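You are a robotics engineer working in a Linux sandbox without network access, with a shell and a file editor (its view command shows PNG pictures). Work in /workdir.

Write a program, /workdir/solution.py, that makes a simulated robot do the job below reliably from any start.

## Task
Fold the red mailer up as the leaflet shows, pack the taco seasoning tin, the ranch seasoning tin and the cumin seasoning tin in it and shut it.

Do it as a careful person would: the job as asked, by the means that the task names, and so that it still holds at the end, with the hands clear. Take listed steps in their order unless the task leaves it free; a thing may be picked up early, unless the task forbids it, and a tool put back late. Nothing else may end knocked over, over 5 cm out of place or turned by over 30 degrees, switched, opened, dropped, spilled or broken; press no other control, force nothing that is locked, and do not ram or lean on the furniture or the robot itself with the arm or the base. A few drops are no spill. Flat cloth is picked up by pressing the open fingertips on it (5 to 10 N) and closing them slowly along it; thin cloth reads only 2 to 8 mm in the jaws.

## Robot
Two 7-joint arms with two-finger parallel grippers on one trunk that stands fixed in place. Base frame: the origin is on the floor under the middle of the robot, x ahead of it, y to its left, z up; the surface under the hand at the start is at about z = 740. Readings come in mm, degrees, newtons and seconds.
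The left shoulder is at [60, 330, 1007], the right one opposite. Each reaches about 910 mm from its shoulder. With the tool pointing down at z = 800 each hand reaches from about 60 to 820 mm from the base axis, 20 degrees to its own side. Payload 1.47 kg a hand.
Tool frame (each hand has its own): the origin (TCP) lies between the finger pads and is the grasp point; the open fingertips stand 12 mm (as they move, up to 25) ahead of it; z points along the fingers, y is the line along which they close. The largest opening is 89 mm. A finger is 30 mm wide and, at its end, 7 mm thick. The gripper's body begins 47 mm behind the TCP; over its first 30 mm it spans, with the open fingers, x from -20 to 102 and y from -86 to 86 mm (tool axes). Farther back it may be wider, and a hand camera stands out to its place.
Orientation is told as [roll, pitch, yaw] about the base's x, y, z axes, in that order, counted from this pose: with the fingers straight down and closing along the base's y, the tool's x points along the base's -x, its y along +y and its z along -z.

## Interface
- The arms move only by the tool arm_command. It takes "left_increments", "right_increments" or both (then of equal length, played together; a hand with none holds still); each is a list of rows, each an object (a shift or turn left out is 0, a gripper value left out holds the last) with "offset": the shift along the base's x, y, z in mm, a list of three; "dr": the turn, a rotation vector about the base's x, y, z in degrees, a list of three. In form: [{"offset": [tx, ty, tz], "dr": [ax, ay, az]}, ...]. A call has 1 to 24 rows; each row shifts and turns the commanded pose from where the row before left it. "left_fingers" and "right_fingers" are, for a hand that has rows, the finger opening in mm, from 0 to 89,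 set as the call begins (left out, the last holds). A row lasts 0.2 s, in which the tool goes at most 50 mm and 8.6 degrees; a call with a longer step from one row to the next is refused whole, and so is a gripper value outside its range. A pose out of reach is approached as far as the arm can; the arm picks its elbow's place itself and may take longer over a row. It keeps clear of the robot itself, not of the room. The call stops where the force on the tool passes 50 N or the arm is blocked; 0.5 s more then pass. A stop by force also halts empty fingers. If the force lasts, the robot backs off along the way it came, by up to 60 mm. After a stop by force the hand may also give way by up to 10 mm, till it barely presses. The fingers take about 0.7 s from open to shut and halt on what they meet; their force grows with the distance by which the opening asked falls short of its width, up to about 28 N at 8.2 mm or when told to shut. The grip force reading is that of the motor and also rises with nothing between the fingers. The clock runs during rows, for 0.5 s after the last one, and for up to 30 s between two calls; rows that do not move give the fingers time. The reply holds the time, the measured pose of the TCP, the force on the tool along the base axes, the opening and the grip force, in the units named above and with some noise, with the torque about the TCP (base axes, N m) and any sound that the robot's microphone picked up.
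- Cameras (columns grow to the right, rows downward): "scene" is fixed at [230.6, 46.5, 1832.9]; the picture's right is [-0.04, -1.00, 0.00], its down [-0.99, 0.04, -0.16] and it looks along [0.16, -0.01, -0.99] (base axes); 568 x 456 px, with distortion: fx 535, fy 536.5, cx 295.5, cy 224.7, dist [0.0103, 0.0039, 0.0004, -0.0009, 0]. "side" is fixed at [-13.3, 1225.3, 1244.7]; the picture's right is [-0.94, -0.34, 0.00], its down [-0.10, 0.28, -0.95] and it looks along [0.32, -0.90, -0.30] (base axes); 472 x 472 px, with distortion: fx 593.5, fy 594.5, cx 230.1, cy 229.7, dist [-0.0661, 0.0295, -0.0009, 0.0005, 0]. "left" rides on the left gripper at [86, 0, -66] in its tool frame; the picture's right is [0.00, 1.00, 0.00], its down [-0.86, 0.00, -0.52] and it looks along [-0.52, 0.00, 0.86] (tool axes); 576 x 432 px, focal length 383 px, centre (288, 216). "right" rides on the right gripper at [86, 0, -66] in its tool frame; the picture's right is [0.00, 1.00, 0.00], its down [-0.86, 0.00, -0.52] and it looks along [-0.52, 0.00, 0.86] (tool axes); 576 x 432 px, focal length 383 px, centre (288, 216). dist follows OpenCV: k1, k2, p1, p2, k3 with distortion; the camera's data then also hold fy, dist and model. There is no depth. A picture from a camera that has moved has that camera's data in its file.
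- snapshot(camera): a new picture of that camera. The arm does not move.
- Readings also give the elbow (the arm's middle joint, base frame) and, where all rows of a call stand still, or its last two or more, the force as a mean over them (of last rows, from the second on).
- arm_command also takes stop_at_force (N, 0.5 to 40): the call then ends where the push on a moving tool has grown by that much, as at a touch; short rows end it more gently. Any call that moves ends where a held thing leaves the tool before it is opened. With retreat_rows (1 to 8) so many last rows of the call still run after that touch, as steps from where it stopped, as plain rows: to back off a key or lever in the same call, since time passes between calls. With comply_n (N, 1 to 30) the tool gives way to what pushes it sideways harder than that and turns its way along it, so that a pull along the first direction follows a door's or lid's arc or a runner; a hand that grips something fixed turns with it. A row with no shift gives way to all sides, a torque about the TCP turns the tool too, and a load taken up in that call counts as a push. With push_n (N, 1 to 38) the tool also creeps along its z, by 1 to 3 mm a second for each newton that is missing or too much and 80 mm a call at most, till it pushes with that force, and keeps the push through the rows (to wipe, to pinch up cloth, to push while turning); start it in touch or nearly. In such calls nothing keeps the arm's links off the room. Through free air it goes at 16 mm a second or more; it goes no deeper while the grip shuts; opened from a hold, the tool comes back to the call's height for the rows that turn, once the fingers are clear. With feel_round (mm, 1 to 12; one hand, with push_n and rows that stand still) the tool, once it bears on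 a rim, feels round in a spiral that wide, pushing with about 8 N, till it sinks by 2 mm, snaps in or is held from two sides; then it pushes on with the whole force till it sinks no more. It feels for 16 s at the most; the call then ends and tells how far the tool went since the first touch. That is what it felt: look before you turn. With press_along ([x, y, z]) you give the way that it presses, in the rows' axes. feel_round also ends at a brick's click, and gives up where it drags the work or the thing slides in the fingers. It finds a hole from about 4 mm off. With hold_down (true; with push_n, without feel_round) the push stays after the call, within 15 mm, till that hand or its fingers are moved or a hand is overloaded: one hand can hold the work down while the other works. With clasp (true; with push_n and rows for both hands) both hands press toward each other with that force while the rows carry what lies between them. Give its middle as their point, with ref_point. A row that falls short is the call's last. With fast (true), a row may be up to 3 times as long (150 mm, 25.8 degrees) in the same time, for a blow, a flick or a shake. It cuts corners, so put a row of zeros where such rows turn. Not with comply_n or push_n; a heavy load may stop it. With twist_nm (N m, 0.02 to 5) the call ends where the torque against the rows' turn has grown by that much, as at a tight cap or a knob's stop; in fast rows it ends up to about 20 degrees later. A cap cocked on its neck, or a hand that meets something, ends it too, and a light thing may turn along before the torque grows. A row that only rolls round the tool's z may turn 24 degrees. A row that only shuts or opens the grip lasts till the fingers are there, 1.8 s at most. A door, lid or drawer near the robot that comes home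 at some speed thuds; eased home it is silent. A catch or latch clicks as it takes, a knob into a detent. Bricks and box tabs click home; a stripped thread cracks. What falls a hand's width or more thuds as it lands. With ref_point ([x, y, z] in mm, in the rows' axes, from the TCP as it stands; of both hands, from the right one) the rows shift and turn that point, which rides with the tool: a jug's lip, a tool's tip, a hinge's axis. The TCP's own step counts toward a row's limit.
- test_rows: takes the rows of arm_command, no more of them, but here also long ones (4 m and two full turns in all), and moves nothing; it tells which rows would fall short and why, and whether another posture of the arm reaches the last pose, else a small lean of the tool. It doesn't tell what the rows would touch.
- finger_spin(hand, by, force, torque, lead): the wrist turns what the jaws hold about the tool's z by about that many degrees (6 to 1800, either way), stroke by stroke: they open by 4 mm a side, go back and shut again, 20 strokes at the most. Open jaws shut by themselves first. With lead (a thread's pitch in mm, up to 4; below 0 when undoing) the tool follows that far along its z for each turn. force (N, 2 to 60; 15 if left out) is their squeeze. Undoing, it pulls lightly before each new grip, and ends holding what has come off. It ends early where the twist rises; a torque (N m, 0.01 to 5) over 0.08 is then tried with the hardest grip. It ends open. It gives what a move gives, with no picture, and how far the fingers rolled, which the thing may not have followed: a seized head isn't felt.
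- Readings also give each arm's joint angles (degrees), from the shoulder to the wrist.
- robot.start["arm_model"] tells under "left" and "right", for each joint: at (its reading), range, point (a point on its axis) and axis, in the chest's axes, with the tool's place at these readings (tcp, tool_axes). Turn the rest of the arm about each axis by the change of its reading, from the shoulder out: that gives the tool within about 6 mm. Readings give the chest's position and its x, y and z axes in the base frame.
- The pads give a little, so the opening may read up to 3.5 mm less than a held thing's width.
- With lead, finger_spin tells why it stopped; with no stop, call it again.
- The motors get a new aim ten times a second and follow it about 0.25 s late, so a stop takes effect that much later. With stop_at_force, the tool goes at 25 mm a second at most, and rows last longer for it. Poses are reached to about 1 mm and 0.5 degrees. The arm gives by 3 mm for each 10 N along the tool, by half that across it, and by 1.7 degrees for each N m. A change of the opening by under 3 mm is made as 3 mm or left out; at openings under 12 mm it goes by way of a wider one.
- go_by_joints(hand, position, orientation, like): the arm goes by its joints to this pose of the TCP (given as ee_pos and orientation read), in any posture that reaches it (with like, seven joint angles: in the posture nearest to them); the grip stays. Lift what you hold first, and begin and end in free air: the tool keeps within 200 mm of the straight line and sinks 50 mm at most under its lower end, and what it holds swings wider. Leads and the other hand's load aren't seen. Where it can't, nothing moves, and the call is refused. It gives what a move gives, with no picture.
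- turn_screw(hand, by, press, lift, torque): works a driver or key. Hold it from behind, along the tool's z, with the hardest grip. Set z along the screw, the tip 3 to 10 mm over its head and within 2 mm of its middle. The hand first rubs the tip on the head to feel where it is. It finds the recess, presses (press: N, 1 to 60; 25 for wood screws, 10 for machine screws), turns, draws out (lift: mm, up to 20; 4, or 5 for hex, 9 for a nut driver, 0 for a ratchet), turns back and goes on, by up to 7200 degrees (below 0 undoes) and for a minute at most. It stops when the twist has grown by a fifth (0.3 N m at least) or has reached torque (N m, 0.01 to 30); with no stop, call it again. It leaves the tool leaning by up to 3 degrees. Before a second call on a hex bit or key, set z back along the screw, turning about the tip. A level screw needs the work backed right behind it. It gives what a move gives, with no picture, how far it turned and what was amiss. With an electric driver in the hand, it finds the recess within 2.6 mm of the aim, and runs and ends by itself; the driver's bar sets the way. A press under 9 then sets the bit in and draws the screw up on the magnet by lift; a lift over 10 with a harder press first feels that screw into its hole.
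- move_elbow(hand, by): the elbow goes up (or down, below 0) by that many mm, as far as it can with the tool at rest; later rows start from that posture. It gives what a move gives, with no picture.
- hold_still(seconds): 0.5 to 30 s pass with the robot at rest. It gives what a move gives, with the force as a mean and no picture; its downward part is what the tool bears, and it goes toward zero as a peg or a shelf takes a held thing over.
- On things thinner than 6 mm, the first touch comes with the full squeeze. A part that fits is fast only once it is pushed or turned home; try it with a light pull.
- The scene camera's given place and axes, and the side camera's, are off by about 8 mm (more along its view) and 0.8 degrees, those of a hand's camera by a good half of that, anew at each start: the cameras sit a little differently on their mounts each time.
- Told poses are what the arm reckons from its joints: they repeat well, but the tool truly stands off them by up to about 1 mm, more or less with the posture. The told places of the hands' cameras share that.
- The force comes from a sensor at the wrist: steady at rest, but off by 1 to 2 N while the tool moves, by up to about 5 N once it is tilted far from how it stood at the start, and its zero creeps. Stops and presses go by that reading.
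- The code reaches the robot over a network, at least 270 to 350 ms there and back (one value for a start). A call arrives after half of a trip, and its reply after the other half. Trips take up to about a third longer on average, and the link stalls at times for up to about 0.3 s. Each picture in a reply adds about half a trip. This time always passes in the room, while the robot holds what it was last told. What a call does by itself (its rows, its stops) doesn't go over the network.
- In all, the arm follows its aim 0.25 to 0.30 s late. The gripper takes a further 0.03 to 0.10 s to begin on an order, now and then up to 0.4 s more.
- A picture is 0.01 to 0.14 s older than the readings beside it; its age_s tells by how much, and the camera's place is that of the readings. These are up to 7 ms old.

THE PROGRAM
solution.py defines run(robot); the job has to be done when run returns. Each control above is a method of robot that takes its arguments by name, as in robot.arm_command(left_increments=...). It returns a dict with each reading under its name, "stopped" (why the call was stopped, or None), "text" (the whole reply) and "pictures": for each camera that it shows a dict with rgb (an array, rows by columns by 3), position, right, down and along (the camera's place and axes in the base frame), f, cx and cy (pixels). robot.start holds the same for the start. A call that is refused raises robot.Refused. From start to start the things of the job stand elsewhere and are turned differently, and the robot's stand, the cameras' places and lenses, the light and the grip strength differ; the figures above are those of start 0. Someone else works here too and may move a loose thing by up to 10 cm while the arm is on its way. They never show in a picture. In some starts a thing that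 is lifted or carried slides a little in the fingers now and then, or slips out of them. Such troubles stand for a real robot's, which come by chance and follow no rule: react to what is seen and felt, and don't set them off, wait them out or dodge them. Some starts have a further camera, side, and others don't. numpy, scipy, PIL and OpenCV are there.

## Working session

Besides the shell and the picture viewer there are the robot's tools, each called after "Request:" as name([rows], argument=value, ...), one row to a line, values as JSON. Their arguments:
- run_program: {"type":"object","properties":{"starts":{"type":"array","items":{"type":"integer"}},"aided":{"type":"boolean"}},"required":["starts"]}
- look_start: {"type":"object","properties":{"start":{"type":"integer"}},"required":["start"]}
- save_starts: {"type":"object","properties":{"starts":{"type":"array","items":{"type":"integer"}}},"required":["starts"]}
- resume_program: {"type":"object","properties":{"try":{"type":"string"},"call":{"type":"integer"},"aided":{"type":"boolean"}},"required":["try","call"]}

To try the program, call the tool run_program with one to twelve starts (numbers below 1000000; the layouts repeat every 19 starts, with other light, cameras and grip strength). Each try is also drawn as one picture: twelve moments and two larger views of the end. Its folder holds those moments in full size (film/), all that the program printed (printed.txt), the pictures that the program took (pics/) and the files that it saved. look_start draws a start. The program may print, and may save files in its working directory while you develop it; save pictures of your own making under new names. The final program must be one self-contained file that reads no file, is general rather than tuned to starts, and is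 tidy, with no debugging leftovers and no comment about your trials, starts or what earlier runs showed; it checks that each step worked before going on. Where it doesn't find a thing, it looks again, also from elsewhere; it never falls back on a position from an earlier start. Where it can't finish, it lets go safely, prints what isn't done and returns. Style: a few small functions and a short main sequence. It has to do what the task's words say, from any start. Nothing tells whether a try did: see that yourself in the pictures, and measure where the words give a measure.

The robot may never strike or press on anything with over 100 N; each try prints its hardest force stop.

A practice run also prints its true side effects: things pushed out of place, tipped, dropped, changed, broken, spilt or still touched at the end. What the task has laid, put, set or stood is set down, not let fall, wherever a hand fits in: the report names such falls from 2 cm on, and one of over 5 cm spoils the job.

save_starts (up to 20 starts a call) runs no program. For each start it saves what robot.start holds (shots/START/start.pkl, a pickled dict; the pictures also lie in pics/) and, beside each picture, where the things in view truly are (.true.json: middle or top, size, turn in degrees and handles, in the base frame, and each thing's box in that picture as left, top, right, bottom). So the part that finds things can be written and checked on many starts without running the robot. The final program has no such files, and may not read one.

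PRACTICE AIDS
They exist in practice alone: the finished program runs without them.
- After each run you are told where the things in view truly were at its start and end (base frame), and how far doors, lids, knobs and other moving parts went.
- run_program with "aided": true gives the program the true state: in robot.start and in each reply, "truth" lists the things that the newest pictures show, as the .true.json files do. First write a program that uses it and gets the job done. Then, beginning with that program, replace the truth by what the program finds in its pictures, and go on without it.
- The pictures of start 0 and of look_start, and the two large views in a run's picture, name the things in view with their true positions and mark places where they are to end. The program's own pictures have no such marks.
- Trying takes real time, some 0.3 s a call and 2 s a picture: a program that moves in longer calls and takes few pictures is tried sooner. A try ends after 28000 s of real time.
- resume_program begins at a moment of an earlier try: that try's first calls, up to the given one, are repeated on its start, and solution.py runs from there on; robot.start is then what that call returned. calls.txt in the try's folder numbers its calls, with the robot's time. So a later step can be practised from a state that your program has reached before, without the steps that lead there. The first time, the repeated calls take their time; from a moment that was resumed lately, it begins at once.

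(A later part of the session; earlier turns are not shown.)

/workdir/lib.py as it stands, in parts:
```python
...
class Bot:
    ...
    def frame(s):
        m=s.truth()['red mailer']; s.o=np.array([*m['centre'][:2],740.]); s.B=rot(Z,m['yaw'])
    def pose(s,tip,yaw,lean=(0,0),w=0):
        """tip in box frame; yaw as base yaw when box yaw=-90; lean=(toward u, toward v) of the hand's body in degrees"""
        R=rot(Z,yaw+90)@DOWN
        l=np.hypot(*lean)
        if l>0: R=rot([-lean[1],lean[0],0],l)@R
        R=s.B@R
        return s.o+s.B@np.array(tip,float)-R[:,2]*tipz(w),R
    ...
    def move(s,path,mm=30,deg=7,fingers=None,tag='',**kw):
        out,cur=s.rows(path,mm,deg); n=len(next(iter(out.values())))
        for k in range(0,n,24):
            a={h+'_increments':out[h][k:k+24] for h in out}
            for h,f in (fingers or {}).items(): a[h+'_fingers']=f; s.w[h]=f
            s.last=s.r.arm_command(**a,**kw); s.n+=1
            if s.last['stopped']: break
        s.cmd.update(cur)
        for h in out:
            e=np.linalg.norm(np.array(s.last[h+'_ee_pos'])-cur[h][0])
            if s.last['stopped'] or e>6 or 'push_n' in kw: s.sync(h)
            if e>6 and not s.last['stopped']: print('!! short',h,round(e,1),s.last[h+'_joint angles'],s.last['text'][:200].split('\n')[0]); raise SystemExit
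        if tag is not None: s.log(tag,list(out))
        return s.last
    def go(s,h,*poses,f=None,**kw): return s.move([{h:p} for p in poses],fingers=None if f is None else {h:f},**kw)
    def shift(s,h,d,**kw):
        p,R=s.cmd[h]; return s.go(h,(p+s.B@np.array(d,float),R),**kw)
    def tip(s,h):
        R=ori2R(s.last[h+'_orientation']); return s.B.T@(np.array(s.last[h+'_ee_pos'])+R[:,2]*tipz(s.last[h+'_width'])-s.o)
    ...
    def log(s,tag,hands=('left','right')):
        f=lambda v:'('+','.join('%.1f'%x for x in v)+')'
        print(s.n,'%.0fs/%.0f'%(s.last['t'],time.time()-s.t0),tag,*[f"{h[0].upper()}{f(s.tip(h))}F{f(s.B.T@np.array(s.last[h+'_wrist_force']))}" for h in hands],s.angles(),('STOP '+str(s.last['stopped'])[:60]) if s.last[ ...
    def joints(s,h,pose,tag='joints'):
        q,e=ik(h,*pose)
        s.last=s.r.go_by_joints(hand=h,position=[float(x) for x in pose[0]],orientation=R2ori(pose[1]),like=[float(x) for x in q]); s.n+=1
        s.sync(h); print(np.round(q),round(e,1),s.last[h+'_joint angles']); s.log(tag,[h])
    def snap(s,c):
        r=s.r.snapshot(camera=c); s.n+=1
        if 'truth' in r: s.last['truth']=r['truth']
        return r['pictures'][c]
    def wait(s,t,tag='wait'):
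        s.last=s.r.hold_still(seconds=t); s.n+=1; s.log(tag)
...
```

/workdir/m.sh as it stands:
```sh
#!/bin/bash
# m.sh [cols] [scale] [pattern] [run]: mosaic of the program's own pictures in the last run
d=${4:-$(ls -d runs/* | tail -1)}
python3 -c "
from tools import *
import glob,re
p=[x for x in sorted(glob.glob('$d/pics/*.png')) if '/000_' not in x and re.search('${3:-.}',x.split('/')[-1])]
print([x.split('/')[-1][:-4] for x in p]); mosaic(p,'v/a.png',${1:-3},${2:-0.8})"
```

```bash
cd /workdir
cat > e.py <<'EOF'
def run(robot):
    b=Bot(robot); b.frame()
    kind={481:'front',448:'side'}[int(b.o[0])]
    if kind=='front': h0=np.array([35,-61.5,1.5]); d=-Y; Lr=63; yaw=-180; hold=b.pose((-70,35,7),180,(-15,10),w=0)
    else: h0=np.array([103.3,0,1.5]); d=X; Lr=132.2; yaw=-270; hold=b.pose((-60,0,9),270,(-15,0))
    def P(r,z): return b.pose(h0*[1,1,0]+d*(r+15)+Z*z,yaw)
    b.joints(L,(hold[0]+Z*150,hold[1]))
    b.joints(R,P(Lr+6,200))
    b.move([{L:hold,R:P(Lr+6,4)}],fingers={L:0,R:0})
    b.go(L,*[b.cmd[L]]*8,push_n=15,hold_down=True,press_along=[0,0,-1],tag='hold')
    b.shift(R,(0,0,-7),mm=.7,stop_at_force=3,tag='touch')
    z=b.tip(R)[2]+.4
    b.go(R,P(Lr-2.5,z),P(Lr-2.5,z),mm=3,tag='push')
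    b.go(R,P(Lr-3,z+5),mm=2,tag='lift')
    b.snap('scene')
    def at(a,Lr=63):
        c,s=np.cos(np.radians(a)),np.sin(np.radians(a))
        if a<=90: return P(Lr*c+1.5*s,max(Lr*s-10,Lr*s*.75))
        return P(53*c+1.5*s,53*s+1.5-1.5*c)
    def sweep(a0,a1): b.go(R,*[at(a) for a in np.linspace(a0,a1,2+int(abs(a1-a0)/12))],at(a1),at(a1),mm=12,tag=f'a{a1}')
    if kind=='front':
        b.go(R,P(Lr-5,z+12),mm=3,tag='lift')
        sweep(25,40); sweep(40,60); sweep(60,20)
        sweep(20,90); sweep(90,80); sweep(80,30); b.wait(5)
        sweep(30,120); sweep(120,50); b.wait(5)
        b.snap('scene')
        sweep(50,145); sweep(145,60); b.wait(3); b.wait(10)
    else:
        b.go(R,P(Lr-6,z+22),P(Lr-12,z+35),mm=5,tag='lift')
        b.go(R,P(Lr-30,z+40),mm=5,tag='in')
        b.go(R,P(Lr-60,z+40),mm=8,tag='in')
        b.go(R,P(Lr-90,z+42),mm=8,tag='in')
        b.snap('side')
        sweep(50,90); sweep(90,30); b.wait(2)
        sweep(30,115); sweep(115,40); b.wait(5)
    b.snap('side'); b.log('x')
EOF
cat lib.py e.py > solution.py
```

```text
(no output)
```

Request:
run_program(starts=[4,11], aided=true)

```text
start 4: the program ran to its end; ended at 78 s after 25 calls; force stops 0; side effects: kit box is still touched; picture: runs/011_start4/film.png
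truly, at the start (base frame, mm): red mailer middle [481.0, -57.0, 741.0], turned -66.0 degrees; taco seasoning tin middle [615.0, 215.0, 757.0], turned 71.0 degrees; red mailer inside top [484.0, -55.0, 743.0], turned -66.0 degrees; ranch seasoning tin middle [585.0, 406.0, 757.0], turned -56.0 degrees; cumin seasoning tin middle [695.0, -182.0, 757.0], turned 99.0 degrees; red mailer front wall middle [396.0, -95.0, 741.0], turned to 0.0 degrees (shut 90.0, open 0.0); red mailer right front ear middle [449.0, -211.0, 741.0], turned to -0.0 degrees (shut 90.0, open 0.0); red mailer right outer wall middle [536.0, -180.0, 741.0], turned to 0.0 degrees (shut 90.0, open 0.0); red mailer right wall top middle [550.0, -212.0, 741.0], turned to 0.0 degrees (shut 90.0, open 0.0); red mailer back wall middle [566.0, -19.0, 741.0], turned to -0.0 degrees (shut 90.0, open 0.0); red mailer right inner wall middle [564.0, -243.0, 741.0], turned to 0.0 degrees (shut 90.0, open 0.0); red mailer right back ear middle [617.0, -136.0, 741.0], turned to 0.0 degrees (shut 90.0, open 0.0); red mailer left front ear middle [345.0, 22.0, 741.0], turned to -0.0 degrees (shut 90.0, open 0.0); red mailer left outer wall middle [426.0, 66.0, 741.0], turned to 0.0 degrees (shut 90.0, open 0.0); red mailer left wall top middle [411.0, 98.0, 741.0], turned to 0.0 degrees (shut 90.0, open 0.0); red mailer left back ear middle [512.0, 97.0, 741.0], turned to 0.0 degrees (shut 90.0, open 0.0)
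truly, at the end (base frame, mm): red mailer middle [484.0, -58.0, 741.0], turned -65.0 degrees; taco seasoning tin middle [615.0, 215.0, 757.0], turned 71.0 degrees; red mailer inside top [488.0, -56.0, 743.0], turned -65.0 degrees; ranch seasoning tin middle [585.0, 406.0, 757.0], turned -56.0 degrees; cumin seasoning tin middle [695.0, -182.0, 757.0], turned 99.0 degrees; red mailer front wall middle [400.0, -96.0, 742.0], turned to 1.3 degrees (shut 90.0, open 0.0); red mailer left outer wall middle [428.0, 65.0, 742.0], turned to 0.0 degrees (shut 90.0, open 0.0); red mailer left back ear middle [515.0, 96.0, 742.0], turned to 0.0 degrees (shut 90.0, open 0.0); red mailer back wall middle [569.0, -19.0, 741.0], turned to 0.0 degrees (shut 90.0, open 0.0); red mailer left wall top middle [414.0, 97.0, 742.0], turned to -0.0 degrees (shut 90.0, open 0.0); red mailer right front ear middle [454.0, -212.0, 742.0], turned to -0.0 degrees (shut 90.0, open 0.0); red mailer left inner wall middle [399.0, 128.0, 742.0], turned to -0.0 degrees (shut 90.0, open 0.0); red mailer left front ear middle [348.0, 20.0, 742.0], turned to -0.0 degrees (shut 90.0, open 0.0); red mailer left lid wing middle [605.0, 124.0, 742.0], turned to 0.0 degrees (shut 90.0, open 0.0); red mailer lid middle [652.0, 19.0, 742.0], turned to -0.0 degrees (shut 90.0, open 0.0); red mailer right outer wall middle [540.0, -180.0, 742.0], turned to -0.0 degrees (shut 90.0, open 0.0)
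truly, parts that move: red mailer front wall turns from 90 (shut) to 0 (open) degrees: 0 at the start, 0 to 1.3 on the way, 1.3 at the end; red mailer right front ear turns from 90 (shut) to 0 (open) degrees: -0 at the start, -0 to -0 on the way, -0 at the end; red mailer right outer wall turns from 90 (shut) to 0 (open) degrees: 0 at the start, 0 to 0 on the way, -0 at the end; red mailer right wall top turns from 90 (shut) to 0 (open) degrees: 0 at the start, 0 to 0 on the way, 0 at the end; red mailer back wall turns from 90 (shut) to 0 (open) degrees: -0 at the start, -0 to -0 on the way, 0 at the end; red mailer right inner wall turns from 90 (shut) to 0 (open) degrees: 0 at the start, 0 to 0 on the way, 0 at the end; red mailer right back ear turns from 90 (shut) to 0 (open) degrees: 0 at the start, 0 to 0 on the way, 0 at the end; red mailer left front ear turns from 90 (shut) to 0 (open) degrees: -0 at the start, -0 to -0 on the way, -0 at the end
[ 30.   9.  -1. 117.  22.  50.  40.] 0.0 [32.4, 8.7, -2.9, 117.0, 22.5, 50.3, 39.5]
1 5s/9 joints L(-73.7,37.4,169.7)F(0.0,0.0,0.1) box[0 0 1]/-66/t0 
[ 31. -22.   0. 140.   0.  63.   7.] 0.0 [29.6, -22.2, 1.3, 139.4, 0.5, 63.0, 6.4]
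2 9s/15 joints R(34.7,-145.4,212.7)F(0.6,0.1,0.3) box[0 0 1]/-66/t0 
3 11s/21  L(-69.0,34.8,7.7)F(0.3,-0.6,2.1) R(35.5,-146.1,3.2)F(0.3,0.3,0.7) box[0 0 1]/-66/t0 
4 14s/30 hold L(-68.6,35.6,6.4)F(-4.0,-2.9,14.9) box[0 1 1]/-66/t0 
5 16s/38 touch R(35.5,-146.3,1.0)F(-0.2,0.1,0.6) box[0 1 1]/-66/t0 STOP stopped in row 8 (right hand): the force on the tool changed
6 18s/45 push R(35.2,-137.9,1.3)F(0.4,-3.5,1.7) box[1 2 1]/-66/t0 
7 20s/51 lift R(35.0,-135.6,6.9)F(-0.1,0.3,0.2) F=1 box[1 3 1]/-65/t0 
9 22s/58 lift R(35.1,-133.8,13.5)F(0.3,-0.3,-0.2) F=1 box[1 3 1]/-65/t0 
10 24s/64 a40 R(35.0,-124.9,30.3)F(0.1,0.1,0.2) F=1 box[1 3 1]/-65/t0 
11 26s/70 a60 R(35.1,-108.8,44.9)F(-0.0,-0.1,0.5) F=1 box[1 3 1]/-65/t0 
12 28s/78 a20 R(34.7,-135.7,16.1)F(0.3,-0.1,0.4) F=1 box[1 3 1]/-65/t0 
13 32s/90 a90 R(34.8,-78.2,52.3)F(0.0,-0.2,0.3) F=1 box[1 3 1]/-65/t0 
14 33s/96 a80 R(35.2,-88.5,51.6)F(-0.0,0.2,0.5) F=1 box[1 3 1]/-65/t0 
15 36s/104 a30 R(34.6,-131.8,23.4)F(0.6,0.3,0.6) F=1 box[1 3 1]/-65/t0 
16 42s/121 wait L(-68.0,36.6,6.5)F(-2.6,-1.5,13.7) R(34.6,-131.5,23.6)F(0.4,0.2,0.7) F=1 box[1 3 1]/-65/t0 
17 46s/135 a120 R(35.2,-51.1,47.9)F(0.3,0.1,0.4) F=1 box[1 3 1]/-65/t0 
18 49s/145 a50 R(34.1,-117.7,38.2)F(0.0,0.1,0.3) F=1 box[1 3 1]/-65/t0 
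19 55s/162 wait L(-67.7,36.7,6.4)F(-3.5,-1.9,14.5) R(34.2,-117.6,38.2)F(0.1,0.2,0.2) F=1 box[1 3 1]/-65/t0 
21 59s/179 a145 R(35.0,-33.8,32.6)F(0.0,0.1,0.5) F=1 box[2 2 1]/-65/t0 
22 62s/190 a60 R(34.9,-109.6,44.0)F(0.3,0.4,0.4) F=1 box[2 2 1]/-65/t0 
23 66s/200 wait L(-67.5,36.7,6.6)F(-3.0,-1.6,14.3) R(34.8,-109.5,44.0)F(0.1,0.3,0.6) F=1 box[2 2 1]/-65/t0 
24 77s/229 wait L(-67.4,36.8,6.6)F(-2.7,-1.4,14.1) R(34.9,-109.4,44.0)F(-0.0,0.2,0.5) F=1 box[2 2 1]/-65/t0 
25 77s/232 x L(-67.4,36.8,6.6)F(-2.7,-1.4,14.1) R(34.9,-109.4,44.0)F(-0.0,0.2,0.5) F=1 box[2 2 1]/-65/t0

start 11: the program ran to its end; ended at 47 s after 20 calls; force stops 0; side effects: kit box is still touched; picture: runs/011_start11/film.png
truly, at the start (base frame, mm): red mailer middle [448.0, 17.0, 741.0], turned -97.0 degrees; taco seasoning tin middle [744.0, 251.0, 757.0], turned -36.0 degrees; red mailer inside top [452.0, 16.0, 743.0], turned -97.0 degrees; ranch seasoning tin middle [614.0, 229.0, 757.0], turned -119.0 degrees; cumin seasoning tin middle [521.0, -308.0, 757.0], turned 75.0 degrees; red mailer right wall top middle [427.0, -152.0, 741.0], turned to 0.0 degrees (shut 90.0, open 0.0); red mailer right inner wall middle [423.0, -186.0, 741.0], turned to 0.0 degrees (shut 90.0, open 0.0); red mailer right outer wall middle [431.0, -117.0, 741.0], turned to 0.0 degrees (shut 90.0, open 0.0); red mailer right back ear middle [523.0, -121.0, 741.0], turned to 0.0 degrees (shut 90.0, open 0.0); red mailer right front ear middle [341.0, -99.0, 741.0], turned to -0.0 degrees (shut 90.0, open 0.0); red mailer right lid wing middle [618.0, -120.0, 741.0], turned to 0.0 degrees (shut 90.0, open 0.0); red mailer back wall middle [540.0, 6.0, 741.0], turned to -0.0 degrees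 (shut 90.0, open 0.0); red mailer front wall middle [355.0, 28.0, 741.0], turned to 0.0 degrees (shut 90.0, open 0.0); red mailer lid middle [631.0, -5.0, 741.0], turned to -0.0 degrees (shut 90.0, open 0.0); red mailer left outer wall middle [464.0, 151.0, 741.0], turned to 0.0 degrees (shut 90.0, open 0.0); red mailer left back ear middle [554.0, 132.0, 741.0], turned to 0.0 degrees (shut 90.0, open 0.0)
truly, at the end (base frame, mm): red mailer middle [450.0, 19.0, 741.0], turned -97.0 degrees; taco seasoning tin middle [744.0, 251.0, 757.0], turned -36.0 degrees; red mailer inside top [454.0, 18.0, 743.0], turned -97.0 degrees; ranch seasoning tin middle [614.0, 229.0, 757.0], turned -119.0 degrees; cumin seasoning tin middle [521.0, -308.0, 757.0], turned 75.0 degrees; red mailer right wall top middle [429.0, -150.0, 742.0], turned to 0.4 degrees (shut 90.0, open 0.0); red mailer right outer wall middle [433.0, -115.0, 742.0], turned to 0.1 degrees (shut 90.0, open 0.0); red mailer right inner wall middle [425.0, -184.0, 742.0], turned to 0.5 degrees (shut 90.0, open 0.0); red mailer left outer wall middle [467.0, 153.0, 741.0], turned to 0.0 degrees (shut 90.0, open 0.0); red mailer left wall top middle [471.0, 187.0, 742.0], turned to -0.0 degrees (shut 90.0, open 0.0); red mailer right front ear middle [343.0, -96.0, 742.0], turned to -0.0 degrees (shut 90.0, open 0.0); red mailer left back ear middle [557.0, 134.0, 742.0], turned to 0.1 degrees (shut 90.0, open 0.0); red mailer right back ear middle [525.0, -119.0, 742.0], turned to -0.0 degrees (shut 90.0, open 0.0); red mailer left front ear middle [375.0, 156.0, 742.0], turned to 0.0 degrees (shut 90.0, open 0.0); red mailer back wall middle [543.0, 7.0, 741.0], turned to 0.0 degrees (shut 90.0, open 0.0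); red mailer front wall middle [358.0, 30.0, 742.0], turned to 0.3 degrees (shut 90.0, open 0.0)
truly, parts that move: red mailer right wall top turns from 90 (shut) to 0 (open) degrees: 0 at the start, 0 to 13 on the way, 0.4 at the end; red mailer right inner wall turns from 90 (shut) to 0 (open) degrees: 0 at the start, 0 to 12.8 on the way, 0.5 at the end; red mailer right outer wall turns from 90 (shut) to 0 (open) degrees: 0 at the start, 0 to 3.1 on the way, 0.1 at the end; red mailer right back ear turns from 90 (shut) to 0 (open) degrees: 0 at the start, 0 to 0 on the way, -0 at the end; red mailer right front ear turns from 90 (shut) to 0 (open) degrees: -0 at the start, -0 to -0 on the way, -0 at the end; red mailer right lid wing turns from 90 (shut) to 0 (open) degrees: 0 at the start, 0 to 0 on the way, 0 at the end; red mailer back wall turns from 90 (shut) to 0 (open) degrees: -0 at the start, -0 to -0 on the way, 0 at the end; red mailer front wall turns from 90 (shut) to 0 (open) degrees: 0 at the start, 0 to 0.3 on the way, 0.3 at the end
[ 28.  -1.  -1. 128.  19.  50.  98.] 0.0 [21.2, -0.8, 5.4, 127.7, 18.8, 49.4, 97.8]
1 3s/5 joints L(-62.7,-0.6,171.2)F(-0.2,-0.1,0.0) box[0 0 1]/-97/t0 
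[ 15. -19.   0. 137.   0.  62. 112.] 0.0 [16.8, -19.3, -2.2, 137.0, -0.6, 62.2, 111.9]
2 9s/15 joints R(256.6,-0.1,213.1)F(0.3,0.5,-0.1) box[0 0 1]/-97/t0 
3 11s/20  L(-60.9,0.9,9.7)F(0.0,-0.4,0.0) R(257.0,-0.0,3.5)F(0.5,0.4,0.1) box[0 0 1]/-97/t0 
4 13s/26 hold L(-60.5,1.4,7.0)F(-1.2,-5.2,15.1) box[1 0 1]/-97/t0 
5 16s/33 touch R(256.8,-0.7,1.0)F(-0.0,0.2,-0.2) box[1 0 1]/-97/t0 STOP stopped in row 7 (right hand): the force on the tool changed
6 17s/41 push R(249.9,0.5,1.1)F(4.4,0.0,1.8) box[1 0 1]/-97/t0 
7 19s/49 lift R(249.6,0.0,5.4)F(4.6,1.2,-0.1) Ro=2 box[1 0 1]/-97/t0 
9 21s/64 lift R(241.4,0.3,36.0)F(6.8,-0.3,1.7) Ri=13 Ro=3 Rt=13 box[0 1 1]/-97/t0 
10 23s/71 in R(220.0,-0.0,40.8)F(-0.0,0.3,-0.1) box[-2  2  1]/-97/t0 
11 25s/77 in R(190.5,-0.1,40.7)F(-0.0,0.3,-0.2) box[-2  2  1]/-97/t0 
12 26s/83 in R(160.6,0.3,43.1)F(0.1,0.4,0.1) box[-2  2  1]/-97/t0 
14 29s/93 a90 R(119.8,0.1,52.8)F(-0.1,0.2,-0.1) box[-2  2  1]/-97/t0 
15 32s/102 a30 R(173.7,-0.3,22.8)F(0.1,0.4,-0.1) box[-2  2  1]/-97/t0 
16 34s/110 wait L(-61.1,2.9,6.9)F(-2.6,-2.9,15.4) R(173.5,-0.2,23.0)F(-0.0,0.3,-0.1) box[-2  2  1]/-97/t0 
17 38s/119 a115 R(97.2,0.4,49.5)F(0.2,0.1,0.1) box[-2  2  1]/-97/t0 
18 40s/128 a40 R(167.7,-0.1,30.1)F(0.1,0.3,0.2) Ri=0 box[-2  2  1]/-97/t0 
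19 46s/146 wait L(-61.1,3.0,6.9)F(-2.3,-2.7,15.4) R(167.5,-0.1,30.1)F(-0.0,0.3,0.0) Ri=0 box[-2  2  1]/-97/t0 
20 46s/148 x L(-61.1,3.0,6.9)F(-2.3,-2.7,15.4) R(167.5,-0.1,30.1)F(-0.0,0.3,0.0) Ri=0 box[-2  2  1]/-97/t0
```

```bash
cd /workdir; cat > e.py <<'EOF'
def run(robot):
    b=Bot(robot); b.frame()
    kind={481:'front',448:'side',440:'tuck'}[int(b.o[0])]
    if kind=='front': h0=np.array([35,-61.5,1.5]); d=-Y; Lr=63; Le=63; yaw=-180; hold=b.pose((-70,35,9),180,(-15,10),w=0); N=8
    elif kind=='side': h0=np.array([170,0,1.5]); d=X; Lr=65.5; Le=90; yaw=-270; hold=b.pose((-60,0,9),270,(-15,0)); N=6
    else: h0=np.array([0,244,1.5]); d=Y; Lr=60; Le=100; yaw=-180; hold=b.pose((-40,0,9),180,(-15,-10)); N=8
    def P(r,z): return b.pose(h0*[1,1,0]+d*(r+15)+Z*z,yaw)
    b.joints(L,(hold[0]+Z*150,hold[1]))
    b.joints(R,P(Lr+6,200))
    b.move([{L:hold,R:P(Lr+5,3)}],fingers={L:0,R:0},tag=None)
    b.go(L,*[b.cmd[L]]*8,push_n=25,hold_down=True,press_along=[0,0,-1],tag='hold')
    b.go(R,*[b.cmd[R]]*6,push_n=2,press_along=[0,0,-1],tag='touch')
    z=b.tip(R)[2]
    b.snap('scene')
    b.go(R,P(Lr,z),tag='near')
    pa=[float(x) for x in b.B@-d]
    b.go(R,*[b.cmd[R]]*5,push_n=N,press_along=pa,tag='push')
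    r0=(b.tip(R)-h0)@d-15
    def arc(h): return P(r0-Le+np.sqrt(Le*Le-h*h),z+h)
    b.go(R,*[arc(h) for h in (1,3,5,8,11,14,17,20)],push_n=N,press_along=pa,tag='lift')
    b.go(R,*[arc(h) for h in (23,26,29,32,35)],push_n=N,press_along=pa,tag='lift')
    b.go(R,P(Lr+8,z+25),P(Lr+8,z+1),tag='off'); b.wait(2)
    def at(a,Lr=63):
        c,s=np.cos(np.radians(a)),np.sin(np.radians(a))
        if a<=90: return P(Lr*c+1.5*s,max(Lr*s-10,Lr*s*.5))
        return P(53*c+1.5*s,53*s+1.5-1.5*c)
    def sweep(a0,a1): b.go(R,*[at(a) for a in np.linspace(a0,a1,2+int(abs(a1-a0)/12))],at(a1),at(a1),mm=12,tag=f'a{a1}')
    b.go(R,P(Lr-3,z+1),tag='again')
    sweep(15,40); sweep(40,60); sweep(60,20)
    sweep(20,90); sweep(90,80); sweep(80,30); b.wait(4)
    sweep(30,125); sweep(125,50); b.wait(2); b.wait(6)
    b.snap('side'); b.log('x')
EOF
cat lib.py e.py > solution.py
```

```text
(no output)
```

Request:
run_program(starts=[4,11,3], aided=true)

```text
start 4: the program ran to its end; ended at 22 s after 9 calls; force stops 0; side effects: kit box is still touched; picture: runs/012_start4/film.png
truly, at the start (base frame, mm): red mailer middle [481.0, -57.0, 741.0], turned -66.0 degrees; taco seasoning tin middle [615.0, 215.0, 757.0], turned 71.0 degrees; red mailer inside top [484.0, -55.0, 743.0], turned -66.0 degrees; ranch seasoning tin middle [585.0, 406.0, 757.0], turned -56.0 degrees; cumin seasoning tin middle [695.0, -182.0, 757.0], turned 99.0 degrees; red mailer front wall middle [396.0, -95.0, 741.0], turned to 0.0 degrees (shut 90.0, open 0.0); red mailer right front ear middle [449.0, -211.0, 741.0], turned to -0.0 degrees (shut 90.0, open 0.0); red mailer right outer wall middle [536.0, -180.0, 741.0], turned to 0.0 degrees (shut 90.0, open 0.0); red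 mailer right wall top middle [550.0, -212.0, 741.0], turned to 0.0 degrees (shut 90.0, open 0.0); red mailer back wall middle [566.0, -19.0, 741.0], turned to -0.0 degrees (shut 90.0, open 0.0); red mailer right inner wall middle [564.0, -243.0, 741.0], turned to 0.0 degrees (shut 90.0, open 0.0); red mailer right back ear middle [617.0, -136.0, 741.0], turned to 0.0 degrees (shut 90.0, open 0.0); red mailer left front ear middle [345.0, 22.0, 741.0], turned to -0.0 degrees (shut 90.0, open 0.0); red mailer left outer wall middle [426.0, 66.0, 741.0], turned to 0.0 degrees (shut 90.0, open 0.0); red mailer left wall top middle [411.0, 98.0, 741.0], turned to 0.0 degrees (shut 90.0, open 0.0); red mailer left back ear middle [512.0, 97.0, 741.0], turned to 0.0 degrees (shut 90.0, open 0.0)
truly, at the end (base frame, mm): red mailer middle [487.0, -58.0, 741.0], turned -65.0 degrees; taco seasoning tin middle [615.0, 215.0, 757.0], turned 71.0 degrees; red mailer inside top [491.0, -57.0, 743.0], turned -65.0 degrees; ranch seasoning tin middle [585.0, 406.0, 757.0], turned -56.0 degrees; cumin seasoning tin middle [695.0, -182.0, 757.0], turned 99.0 degrees; red mailer front wall middle [403.0, -98.0, 742.0], turned to 1.2 degrees (shut 90.0, open 0.0); red mailer left outer wall middle [429.0, 64.0, 742.0], turned to 0.0 degrees (shut 90.0, open 0.0); red mailer left back ear middle [515.0, 96.0, 742.0], turned to 0.0 degrees (shut 90.0, open 0.0); red mailer back wall middle [571.0, -18.0, 741.0], turned to 0.0 degrees (shut 90.0, open 0.0); red mailer left wall top middle [414.0, 95.0, 742.0], turned to -0.0 degrees (shut 90.0, open 0.0); red mailer right front ear middle [458.0, -213.0, 742.0], turned to 0.0 degrees (shut 90.0, open 0.0); red mailer left inner wall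 middle [400.0, 126.0, 742.0], turned to -0.0 degrees (shut 90.0, open 0.0); red mailer left front ear middle [350.0, 18.0, 742.0], turned to 0.0 degrees (shut 90.0, open 0.0); red mailer left lid wing middle [605.0, 125.0, 742.0], turned to 0.0 degrees (shut 90.0, open 0.0); red mailer lid middle [654.0, 21.0, 742.0], turned to -0.0 degrees (shut 90.0, open 0.0); red mailer right outer wall middle [545.0, -180.0, 742.0], turned to 0.2 degrees (shut 90.0, open 0.0)
truly, parts that move: red mailer front wall turns from 90 (shut) to 0 (open) degrees: 0 at the start, 0 to 1.2 on the way, 1.2 at the end; red mailer right front ear turns from 90 (shut) to 0 (open) degrees: -0 at the start, -0 to -0 on the way, 0 at the end; red mailer right outer wall turns from 90 (shut) to 0 (open) degrees: 0 at the start, 0 to 0.2 on the way, 0.2 at the end; red mailer right wall top turns from 90 (shut) to 0 (open) degrees: 0 at the start, 0 to 0 on the way, 0 at the end; red mailer back wall turns from 90 (shut) to 0 (open) degrees: -0 at the start, -0 to -0 on the way, 0 at the end; red mailer right inner wall turns from 90 (shut) to 0 (open) degrees: 0 at the start, 0 to 0 on the way, 0 at the end; red mailer right back ear turns from 90 (shut) to 0 (open) degrees: 0 at the start, 0 to 0 on the way, 0 at the end; red mailer left front ear turns from 90 (shut) to 0 (open) degrees: -0 at the start, -0 to -0 on the way, 0 at the end
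[ 30.   9.  -1. 117.  22.  51.  40.] 0.0 [32.2, 8.7, -2.8, 116.7, 22.4, 50.7, 40.0]
1 5s/8 joints L(-73.2,37.2,171.3)F(-0.1,0.0,0.0) box[0 0 1]/-66/t0 
[ 31. -22.   0. 140.   0.  63.   7.] 0.0 [29.1, -22.4, 1.8, 139.6, 0.6, 62.9, 6.5]
2 9s/14 joints R(34.8,-146.0,212.8)F(0.5,0.1,0.3) box[0 0 1]/-66/t0 
4 14s/29 hold L(-68.1,36.5,6.1)F(-8.2,-6.4,26.2) box[1 1 1]/-66/t0 
5 16s/37 touch R(34.8,-144.0,2.1)F(0.2,0.0,0.7) box[1 1 1]/-66/t0 
7 18s/43 near R(34.7,-139.7,1.8)F(0.3,0.1,0.2) box[1 1 1]/-66/t0 
8 20s/51 push R(35.9,-136.0,1.1)F(2.9,-8.1,3.6) box[3 3 1]/-65/t0 
!! short right 16.6 [28.1, 3.9, 2.6, 147.5, -0.7, 28.1, 7.3] t: 22.2

start 11: the program ran to its end; ended at 64 s after 25 calls; force stops 0; side effects: kit box is still touched; picture: runs/012_start11/film.png
truly, at the start (base frame, mm): red mailer middle [448.0, 17.0, 741.0], turned -97.0 degrees; taco seasoning tin middle [744.0, 251.0, 757.0], turned -36.0 degrees; red mailer inside top [452.0, 16.0, 743.0], turned -97.0 degrees; ranch seasoning tin middle [614.0, 229.0, 757.0], turned -119.0 degrees; cumin seasoning tin middle [521.0, -308.0, 757.0], turned 75.0 degrees; red mailer right wall top middle [427.0, -152.0, 741.0], turned to 0.0 degrees (shut 90.0, open 0.0); red mailer right inner wall middle [423.0, -186.0, 741.0], turned to 0.0 degrees (shut 90.0, open 0.0); red mailer right outer wall middle [431.0, -117.0, 741.0], turned to 0.0 degrees (shut 90.0, open 0.0); red mailer right back ear middle [523.0, -121.0, 741.0], turned to 0.0 degrees (shut 90.0, open 0.0); red mailer right front ear middle [341.0, -99.0, 741.0], turned to -0.0 degrees (shut 90.0, open 0.0); red mailer right lid wing middle [618.0, -120.0, 741.0], turned to 0.0 degrees (shut 90.0, open 0.0); red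 mailer back wall middle [540.0, 6.0, 741.0], turned to -0.0 degrees (shut 90.0, open 0.0); red mailer front wall middle [355.0, 28.0, 741.0], turned to 0.0 degrees (shut 90.0, open 0.0); red mailer lid middle [631.0, -5.0, 741.0], turned to -0.0 degrees (shut 90.0, open 0.0); red mailer left outer wall middle [464.0, 151.0, 741.0], turned to 0.0 degrees (shut 90.0, open 0.0); red mailer left back ear middle [554.0, 132.0, 741.0], turned to 0.0 degrees (shut 90.0, open 0.0)
truly, at the end (base frame, mm): red mailer middle [450.0, 16.0, 741.0], turned -97.0 degrees; taco seasoning tin middle [744.0, 251.0, 757.0], turned -36.0 degrees; red mailer inside top [454.0, 16.0, 743.0], turned -97.0 degrees; ranch seasoning tin middle [614.0, 229.0, 757.0], turned -119.0 degrees; cumin seasoning tin middle [521.0, -308.0, 757.0], turned 75.0 degrees; red mailer right inner wall middle [425.0, -186.0, 743.0], turned to 0.9 degrees (shut 90.0, open 0.0); red mailer left outer wall middle [467.0, 150.0, 742.0], turned to 0.0 degrees (shut 90.0, open 0.0); red mailer right wall top middle [429.0, -152.0, 742.0], turned to 0.8 degrees (shut 90.0, open 0.0); red mailer left wall top middle [472.0, 185.0, 742.0], turned to -0.0 degrees (shut 90.0, open 0.0); red mailer right outer wall middle [433.0, -118.0, 741.0], turned to -0.0 degrees (shut 90.0, open 0.0); red mailer left back ear middle [557.0, 131.0, 742.0], turned to 0.0 degrees (shut 90.0, open 0.0); red mailer left front ear middle [375.0, 154.0, 742.0], turned to 0.0 degrees (shut 90.0, open 0.0); red mailer back wall middle [543.0, 5.0, 741.0], turned to 0.0 degrees (shut 90.0, open 0.0); red mailer front wall middle [358.0, 28.0, 742.0], turned to 0.1 degrees (shut 90.0, open 0.0); red mailer left inner wall middle [476.0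, 219.0, 742.0], turned to -0.0 degrees (shut 90.0, open 0.0); red mailer right front ear middle [343.0, -98.0, 742.0], turned to -0.0 degrees (shut 90.0, open 0.0)
truly, parts that move: red mailer right wall top turns from 90 (shut) to 0 (open) degrees: 0 at the start, -0.2 to 9.4 on the way, 0.8 at the end; red mailer right inner wall turns from 90 (shut) to 0 (open) degrees: 0 at the start, 0 to 8.9 on the way, 0.9 at the end; red mailer right outer wall turns from 90 (shut) to 0 (open) degrees: 0 at the start, 0 to 6.9 on the way, -0 at the end; red mailer right back ear turns from 90 (shut) to 0 (open) degrees: 0 at the start, 0 to 0 on the way, -0 at the end; red mailer right front ear turns from 90 (shut) to 0 (open) degrees: -0 at the start, -0 to -0 on the way, -0 at the end; red mailer right lid wing turns from 90 (shut) to 0 (open) degrees: 0 at the start, 0 to 0 on the way, 0 at the end; red mailer back wall turns from 90 (shut) to 0 (open) degrees: -0 at the start, -0 to -0 on the way, 0 at the end; red mailer front wall turns from 90 (shut) to 0 (open) degrees: 0 at the start, 0 to 0.1 on the way, 0.1 at the end
[ 28.  -1.  -1. 128.  19.  50.  98.] 0.0 [21.2, -0.8, 5.4, 127.7, 18.8, 49.4, 97.8]
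1 3s/5 joints L(-62.7,-0.6,171.2)F(-0.2,-0.1,0.0) box[0 0 1]/-97/t0 
[ 15. -19.   0. 137.   0.  62. 112.] 0.0 [16.8, -19.3, -2.2, 137.0, -0.6, 62.2, 111.9]
2 9s/14 joints R(256.6,-0.1,213.1)F(0.3,0.5,-0.1) box[0 0 1]/-97/t0 
4 13s/26 hold L(-60.2,1.3,6.8)F(-2.8,-9.0,23.9) box[1 0 1]/-97/t0 
5 16s/32 touch R(255.3,-0.4,1.1)F(0.4,0.2,2.0) box[1 0 1]/-97/t0 
7 17s/40 near R(251.2,-0.6,1.3)F(1.5,0.2,3.1) box[1 0 1]/-97/t0 
8 19s/48 push R(250.0,-0.5,1.1)F(5.6,0.9,3.6) box[1 0 1]/-97/t0 
9 21s/61 lift R(248.2,-0.8,19.5)F(5.0,0.8,0.5) Ri=4 Ro=4 Rt=4 box[1 0 1]/-97/t0 
10 23s/71 lift R(243.6,-0.5,36.5)F(5.2,0.4,0.8) Ri=9 Ro=7 Rt=9 box[1 1 1]/-97/t0 
11 24s/76 off R(256.8,1.3,2.4)F(-0.2,0.5,0.3) box[1 1 1]/-97/t0 
12 27s/84 wait L(-60.3,2.2,6.7)F(-3.2,-9.2,25.5) R(256.7,1.2,2.6)F(0.1,0.6,0.1) box[1 1 1]/-97/t0 
13 28s/89 again R(249.1,0.8,2.4)F(8.0,1.4,1.1) box[0 1 1]/-97/t0 
14 30s/97 a40 R(231.9,1.6,31.7)F(0.2,0.1,0.3) Ri=1 Rt=1 box[0 2 1]/-97/t0 
15 32s/103 a60 R(215.7,1.0,45.8)F(0.2,0.5,-0.1) Ri=1 Rt=1 box[0 2 1]/-97/t0 
16 34s/112 a20 R(242.5,1.1,12.1)F(0.3,0.4,-0.1) Ri=1 Rt=1 box[0 2 1]/-97/t0 
17 38s/124 a90 R(184.2,1.5,53.9)F(0.1,0.2,0.0) Ri=1 Rt=1 box[0 2 1]/-97/t0 
18 40s/130 a80 R(195.3,1.5,52.9)F(0.3,0.2,0.1) Ri=1 Rt=1 box[0 2 1]/-97/t0 
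19 42s/138 a30 R(238.5,1.3,22.3)F(0.1,0.0,-0.2) Ri=1 Rt=1 box[0 2 1]/-97/t0 
20 47s/150 wait L(-60.4,3.4,6.7)F(-2.6,-6.6,24.2) R(238.5,1.4,22.4)F(0.2,0.3,-0.1) Ri=1 Rt=1 box[0 2 1]/-97/t0 
21 51s/164 a125 R(153.5,1.7,47.1)F(0.2,0.4,0.1) Ri=1 Rt=1 box[0 2 1]/-97/t0 
22 54s/175 a50 R(224.4,1.0,39.4)F(0.1,0.5,-0.1) Ri=1 Rt=1 box[0 2 1]/-97/t0 
23 57s/182 wait L(-60.3,3.6,6.7)F(-2.3,-5.8,23.9) R(224.3,1.1,39.5)F(0.1,0.5,-0.1) Ri=1 Rt=1 box[0 2 1]/-97/t0 
24 64s/199 wait L(-60.2,3.9,6.7)F(-2.2,-5.7,23.9) R(224.3,1.1,39.5)F(0.1,0.4,-0.2) Ri=1 Rt=1 box[1 2 1]/-97/t0 
25 64s/202 x L(-60.2,3.9,6.7)F(-2.2,-5.7,23.9) R(224.3,1.1,39.5)F(0.1,0.4,-0.2) Ri=1 Rt=1 box[1 2 1]/-97/t0

start 3: the program ran to its end; ended at 25 s after 11 calls; force stops 0; side effects: kit box is still touched; picture: runs/012_start3/film.png
truly, at the start (base frame, mm): red mailer middle [440.0, -52.0, 741.0], turned -125.0 degrees; taco seasoning tin middle [580.0, 203.0, 757.0], turned -126.0 degrees; red mailer inside top [443.0, -55.0, 743.0], turned -125.0 degrees; ranch seasoning tin middle [726.0, 166.0, 757.0], turned 62.0 degrees; cumin seasoning tin middle [509.0, -378.0, 757.0], turned -104.0 degrees; red mailer left front ear middle [437.0, 105.0, 741.0], turned to -0.0 degrees (shut 90.0, open 0.0); red mailer left wall top middle [536.0, 87.0, 741.0], turned to 0.0 degrees (shut 90.0, open 0.0); red mailer left inner wall middle [556.0, 115.0, 741.0], turned to 0.0 degrees (shut 90.0, open 0.0); red mailer left outer wall middle [517.0, 59.0, 741.0], turned to 0.0 degrees (shut 90.0, open 0.0); red mailer front wall middle [363.0, 1.0, 741.0], turned to 0.0 degrees (shut 90.0, open 0.0); red mailer right back ear middle [442.0, -209.0, 741.0], turned to 0.0 degrees (shut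 90.0, open 0.0); red mailer right wall top middle [343.0, -192.0, 741.0], turned to 0.0 degrees (shut 90.0, open 0.0); red mailer right outer wall middle [363.0, -163.0, 741.0], turned to 0.0 degrees (shut 90.0, open 0.0); red mailer right inner wall middle [323.0, -220.0, 741.0], turned to 0.0 degrees (shut 90.0, open 0.0); red mailer right lid wing middle [526.0, -253.0, 741.0], turned to 0.0 degrees (shut 90.0, open 0.0); red mailer left back ear middle [588.0, 0.0, 741.0], turned to 0.0 degrees (shut 90.0, open 0.0)
truly, at the end (base frame, mm): red mailer middle [441.0, -54.0, 741.0], turned -125.0 degrees; taco seasoning tin middle [580.0, 203.0, 757.0], turned -126.0 degrees; red mailer inside top [445.0, -56.0, 743.0], turned -125.0 degrees; ranch seasoning tin middle [726.0, 166.0, 757.0], turned 62.0 degrees; cumin seasoning tin middle [509.0, -378.0, 757.0], turned -104.0 degrees; red mailer tuck flap middle [664.0, -210.0, 743.0], turned to 0.9 degrees (shut 90.0, open 0.0); red mailer left outer wall middle [519.0, 57.0, 742.0], turned to 0.0 degrees (shut 90.0, open 0.0); red mailer front wall middle [365.0, -1.0, 742.0], turned to 0.1 degrees (shut 90.0, open 0.0); red mailer back wall middle [518.0, -107.0, 741.0], turned to 0.0 degrees (shut 90.0, open 0.0); red mailer left front ear middle [439.0, 103.0, 742.0], turned to 0.0 degrees (shut 90.0, open 0.0); red mailer left wall top middle [539.0, 85.0, 742.0], turned to -0.0 degrees (shut 90.0, open 0.0); red mailer left back ear middle [590.0, -2.0, 742.0], turned to 0.0 degrees (shut 90.0, open 0.0); red mailer lid middle [593.0, -160.0, 742.0], turned to 0.5 degrees (shut 90.0, open 0.0); red mailer left inner wall middle [558.0, 114.0, 742.0], turned to -0.0 degrees (shut 90.0, open 0.0); red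 mailer left lid wing middle [660.0, -65.0, 742.0], turned to 0.0 degrees (shut 90.0, open 0.0); red mailer right lid wing middle [527.0, -255.0, 742.0], turned to 0.0 degrees (shut 90.0, open 0.0)
truly, parts that move: red mailer left front ear turns from 90 (shut) to 0 (open) degrees: -0 at the start, -0 to -0 on the way, 0 at the end; red mailer left wall top turns from 90 (shut) to 0 (open) degrees: 0 at the start, 0 to 0 on the way, -0 at the end; red mailer left inner wall turns from 90 (shut) to 0 (open) degrees: 0 at the start, 0 to 0 on the way, -0 at the end; red mailer left outer wall turns from 90 (shut) to 0 (open) degrees: 0 at the start, 0 to 0.1 on the way, 0 at the end; red mailer front wall turns from 90 (shut) to 0 (open) degrees: 0 at the start, 0 to 0.1 on the way, 0.1 at the end; red mailer right back ear turns from 90 (shut) to 0 (open) degrees: 0 at the start, 0 to 0 on the way, 0 at the end; red mailer right wall top turns from 90 (shut) to 0 (open) degrees: 0 at the start, 0 to 0 on the way, 0 at the end; red mailer right outer wall turns from 90 (shut) to 0 (open) degrees: 0 at the start, 0 to 0 on the way, 0 at the end
[ 36.   7.  -1. 119.  21.  45. -14.] 0.0 [39.1, 7.6, -3.6, 119.1, 21.7, 45.2, -13.8]
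1 4s/7 joints L(-43.2,-2.4,171.1)F(-0.2,0.1,0.0) box[0 0 1]/-125/t0 
[ 8. 39. -0. 62.  0. 79. 43.] 0.0 [8.3, 38.9, -0.3, 62.5, 0.0, 78.4, 43.3]
2 8s/16 joints R(-0.0,325.1,212.9)F(-0.1,-0.1,0.0) box[0 0 1]/-125/t0 
4 13s/29 hold L(-40.3,2.7,6.8)F(-0.3,-6.9,24.6) box[0 3 1]/-125/t0 
5 15s/35 touch R(-0.3,323.7,0.6)F(0.5,-0.6,2.8) box[0 3 1]/-125/t0 
7 17s/43 near R(0.7,320.2,0.5)F(-0.2,1.7,2.6) box[0 3 1]/-125/t0 
8 19s/51 push R(1.7,318.6,0.7)F(-1.2,8.0,0.2) box[1 2 1]/-125/t0 
9 21s/61 lift R(1.5,318.1,19.7)F(0.5,8.2,0.3) B=2 Lid=3 box[1 2 1]/-125/t0 
10 23s/71 lift R(1.6,315.7,35.3)F(2.7,9.0,0.7) B=4 Lid=6 T=1 box[1 2 1]/-125/t0 
!! short right 7.8 [8.5, 50.1, -0.2, 76.7, 1.1, 53.8, 42.6] t: 25.1
```

```bash
cd /workdir; sed -i "s/if e>6 and not s.last\['stopped'\]:/if e>12 and not s.last['stopped'] and 'push_n' not in kw:/" lib.py; cat > e.py <<'EOF'
def run(robot):
    b=Bot(robot); b.frame()
    kind={512:'front',448:'side',440:'tuck'}[int(b.o[0])]
    if kind=='front': h0=np.array([32,-61.5,1.5]); d=-Y; Lr=63; yaw=0; hold=b.pose((10,45,9),180,(0,20),w=70); N=13
    elif kind=='side': h0=np.array([170,0,1.5]); d=X; Lr=65; yaw=-270; hold=b.pose((-20,0,9),270,(-15,0),w=70); N=7
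    else: h0=np.array([0,244,1.5]); d=Y; Lr=60; yaw=-180; hold=b.pose((-10,0,9),180,(0,-15),w=70); N=11
    def P(r,z): return b.pose(h0*[1,1,0]+d*(r+15)+Z*z,yaw)
    b.joints(L,(hold[0]+Z*150,hold[1]))
    b.joints(R,P(Lr+6,200))
    b.move([{L:hold,R:P(Lr+5,1.5)}],fingers={L:70,R:0},tag=None)
    b.go(L,*[b.cmd[L]]*8,push_n=30,hold_down=True,press_along=[0,0,-1],tag='hold')
    b.go(R,*[b.cmd[R]]*5,push_n=3,press_along=[0,0,-1],tag='touch')
    z=b.tip(R)[2]
    b.snap('scene')
    b.go(R,P(Lr,z-.5),tag='near')
    def pa(a): return [float(x) for x in b.B@(-d*np.cos(np.radians(a))-Z*np.sin(np.radians(a)))]
    b.go(R,*[b.cmd[R]]*5,push_n=N,press_along=pa(0),tag='push')
    r0=(b.tip(R)-h0)@d-15
    def arc(a): return np.array([Lr*np.cos(np.radians(a)),Lr*np.sin(np.radians(a))])
    def seg(a0,a1):
        p,Rm=b.cmd[R]; A=np.linspace(a0,a1,6)[1:]
        b.go(R,*[(p+b.B@(d*(arc(a)-arc(a0))[0]+Z*(arc(a)-arc(a0))[1]),Rm) for a in A],push_n=N,press_along=pa(a0*.8),tag=f'lift{a1}')
    for a0,a1 in ((0,8),(8,16),(16,28),(28,42),(42,60)): seg(a0,a1)
    b.go(R,P(Lr+8,z+60),P(Lr+8,z+1),tag='off'); b.wait(2)
    def at(a,Lr=63):
        c,s=np.cos(np.radians(a)),np.sin(np.radians(a))
        if a<=90: return P(Lr*c+1.5*s,max(Lr*s-12,Lr*s*.5))
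        return P(53*c+1.5*s,53*s+1.5-1.5*c)
    def sweep(a0,a1): b.go(R,*[at(a) for a in np.linspace(a0,a1,2+int(abs(a1-a0)/12))],at(a1),at(a1),mm=12,tag=f'a{a1}')
    b.go(R,P(Lr-3,z+1),tag='again')
    sweep(15,60); 
    sweep(60,90); sweep(90,80); sweep(80,30); b.wait(3)
    sweep(30,120); sweep(120,50); b.wait(1); b.wait(6)
    b.snap('side'); b.log('x')
EOF
cat lib.py e.py > solution.py
```

```text
(no output)
```

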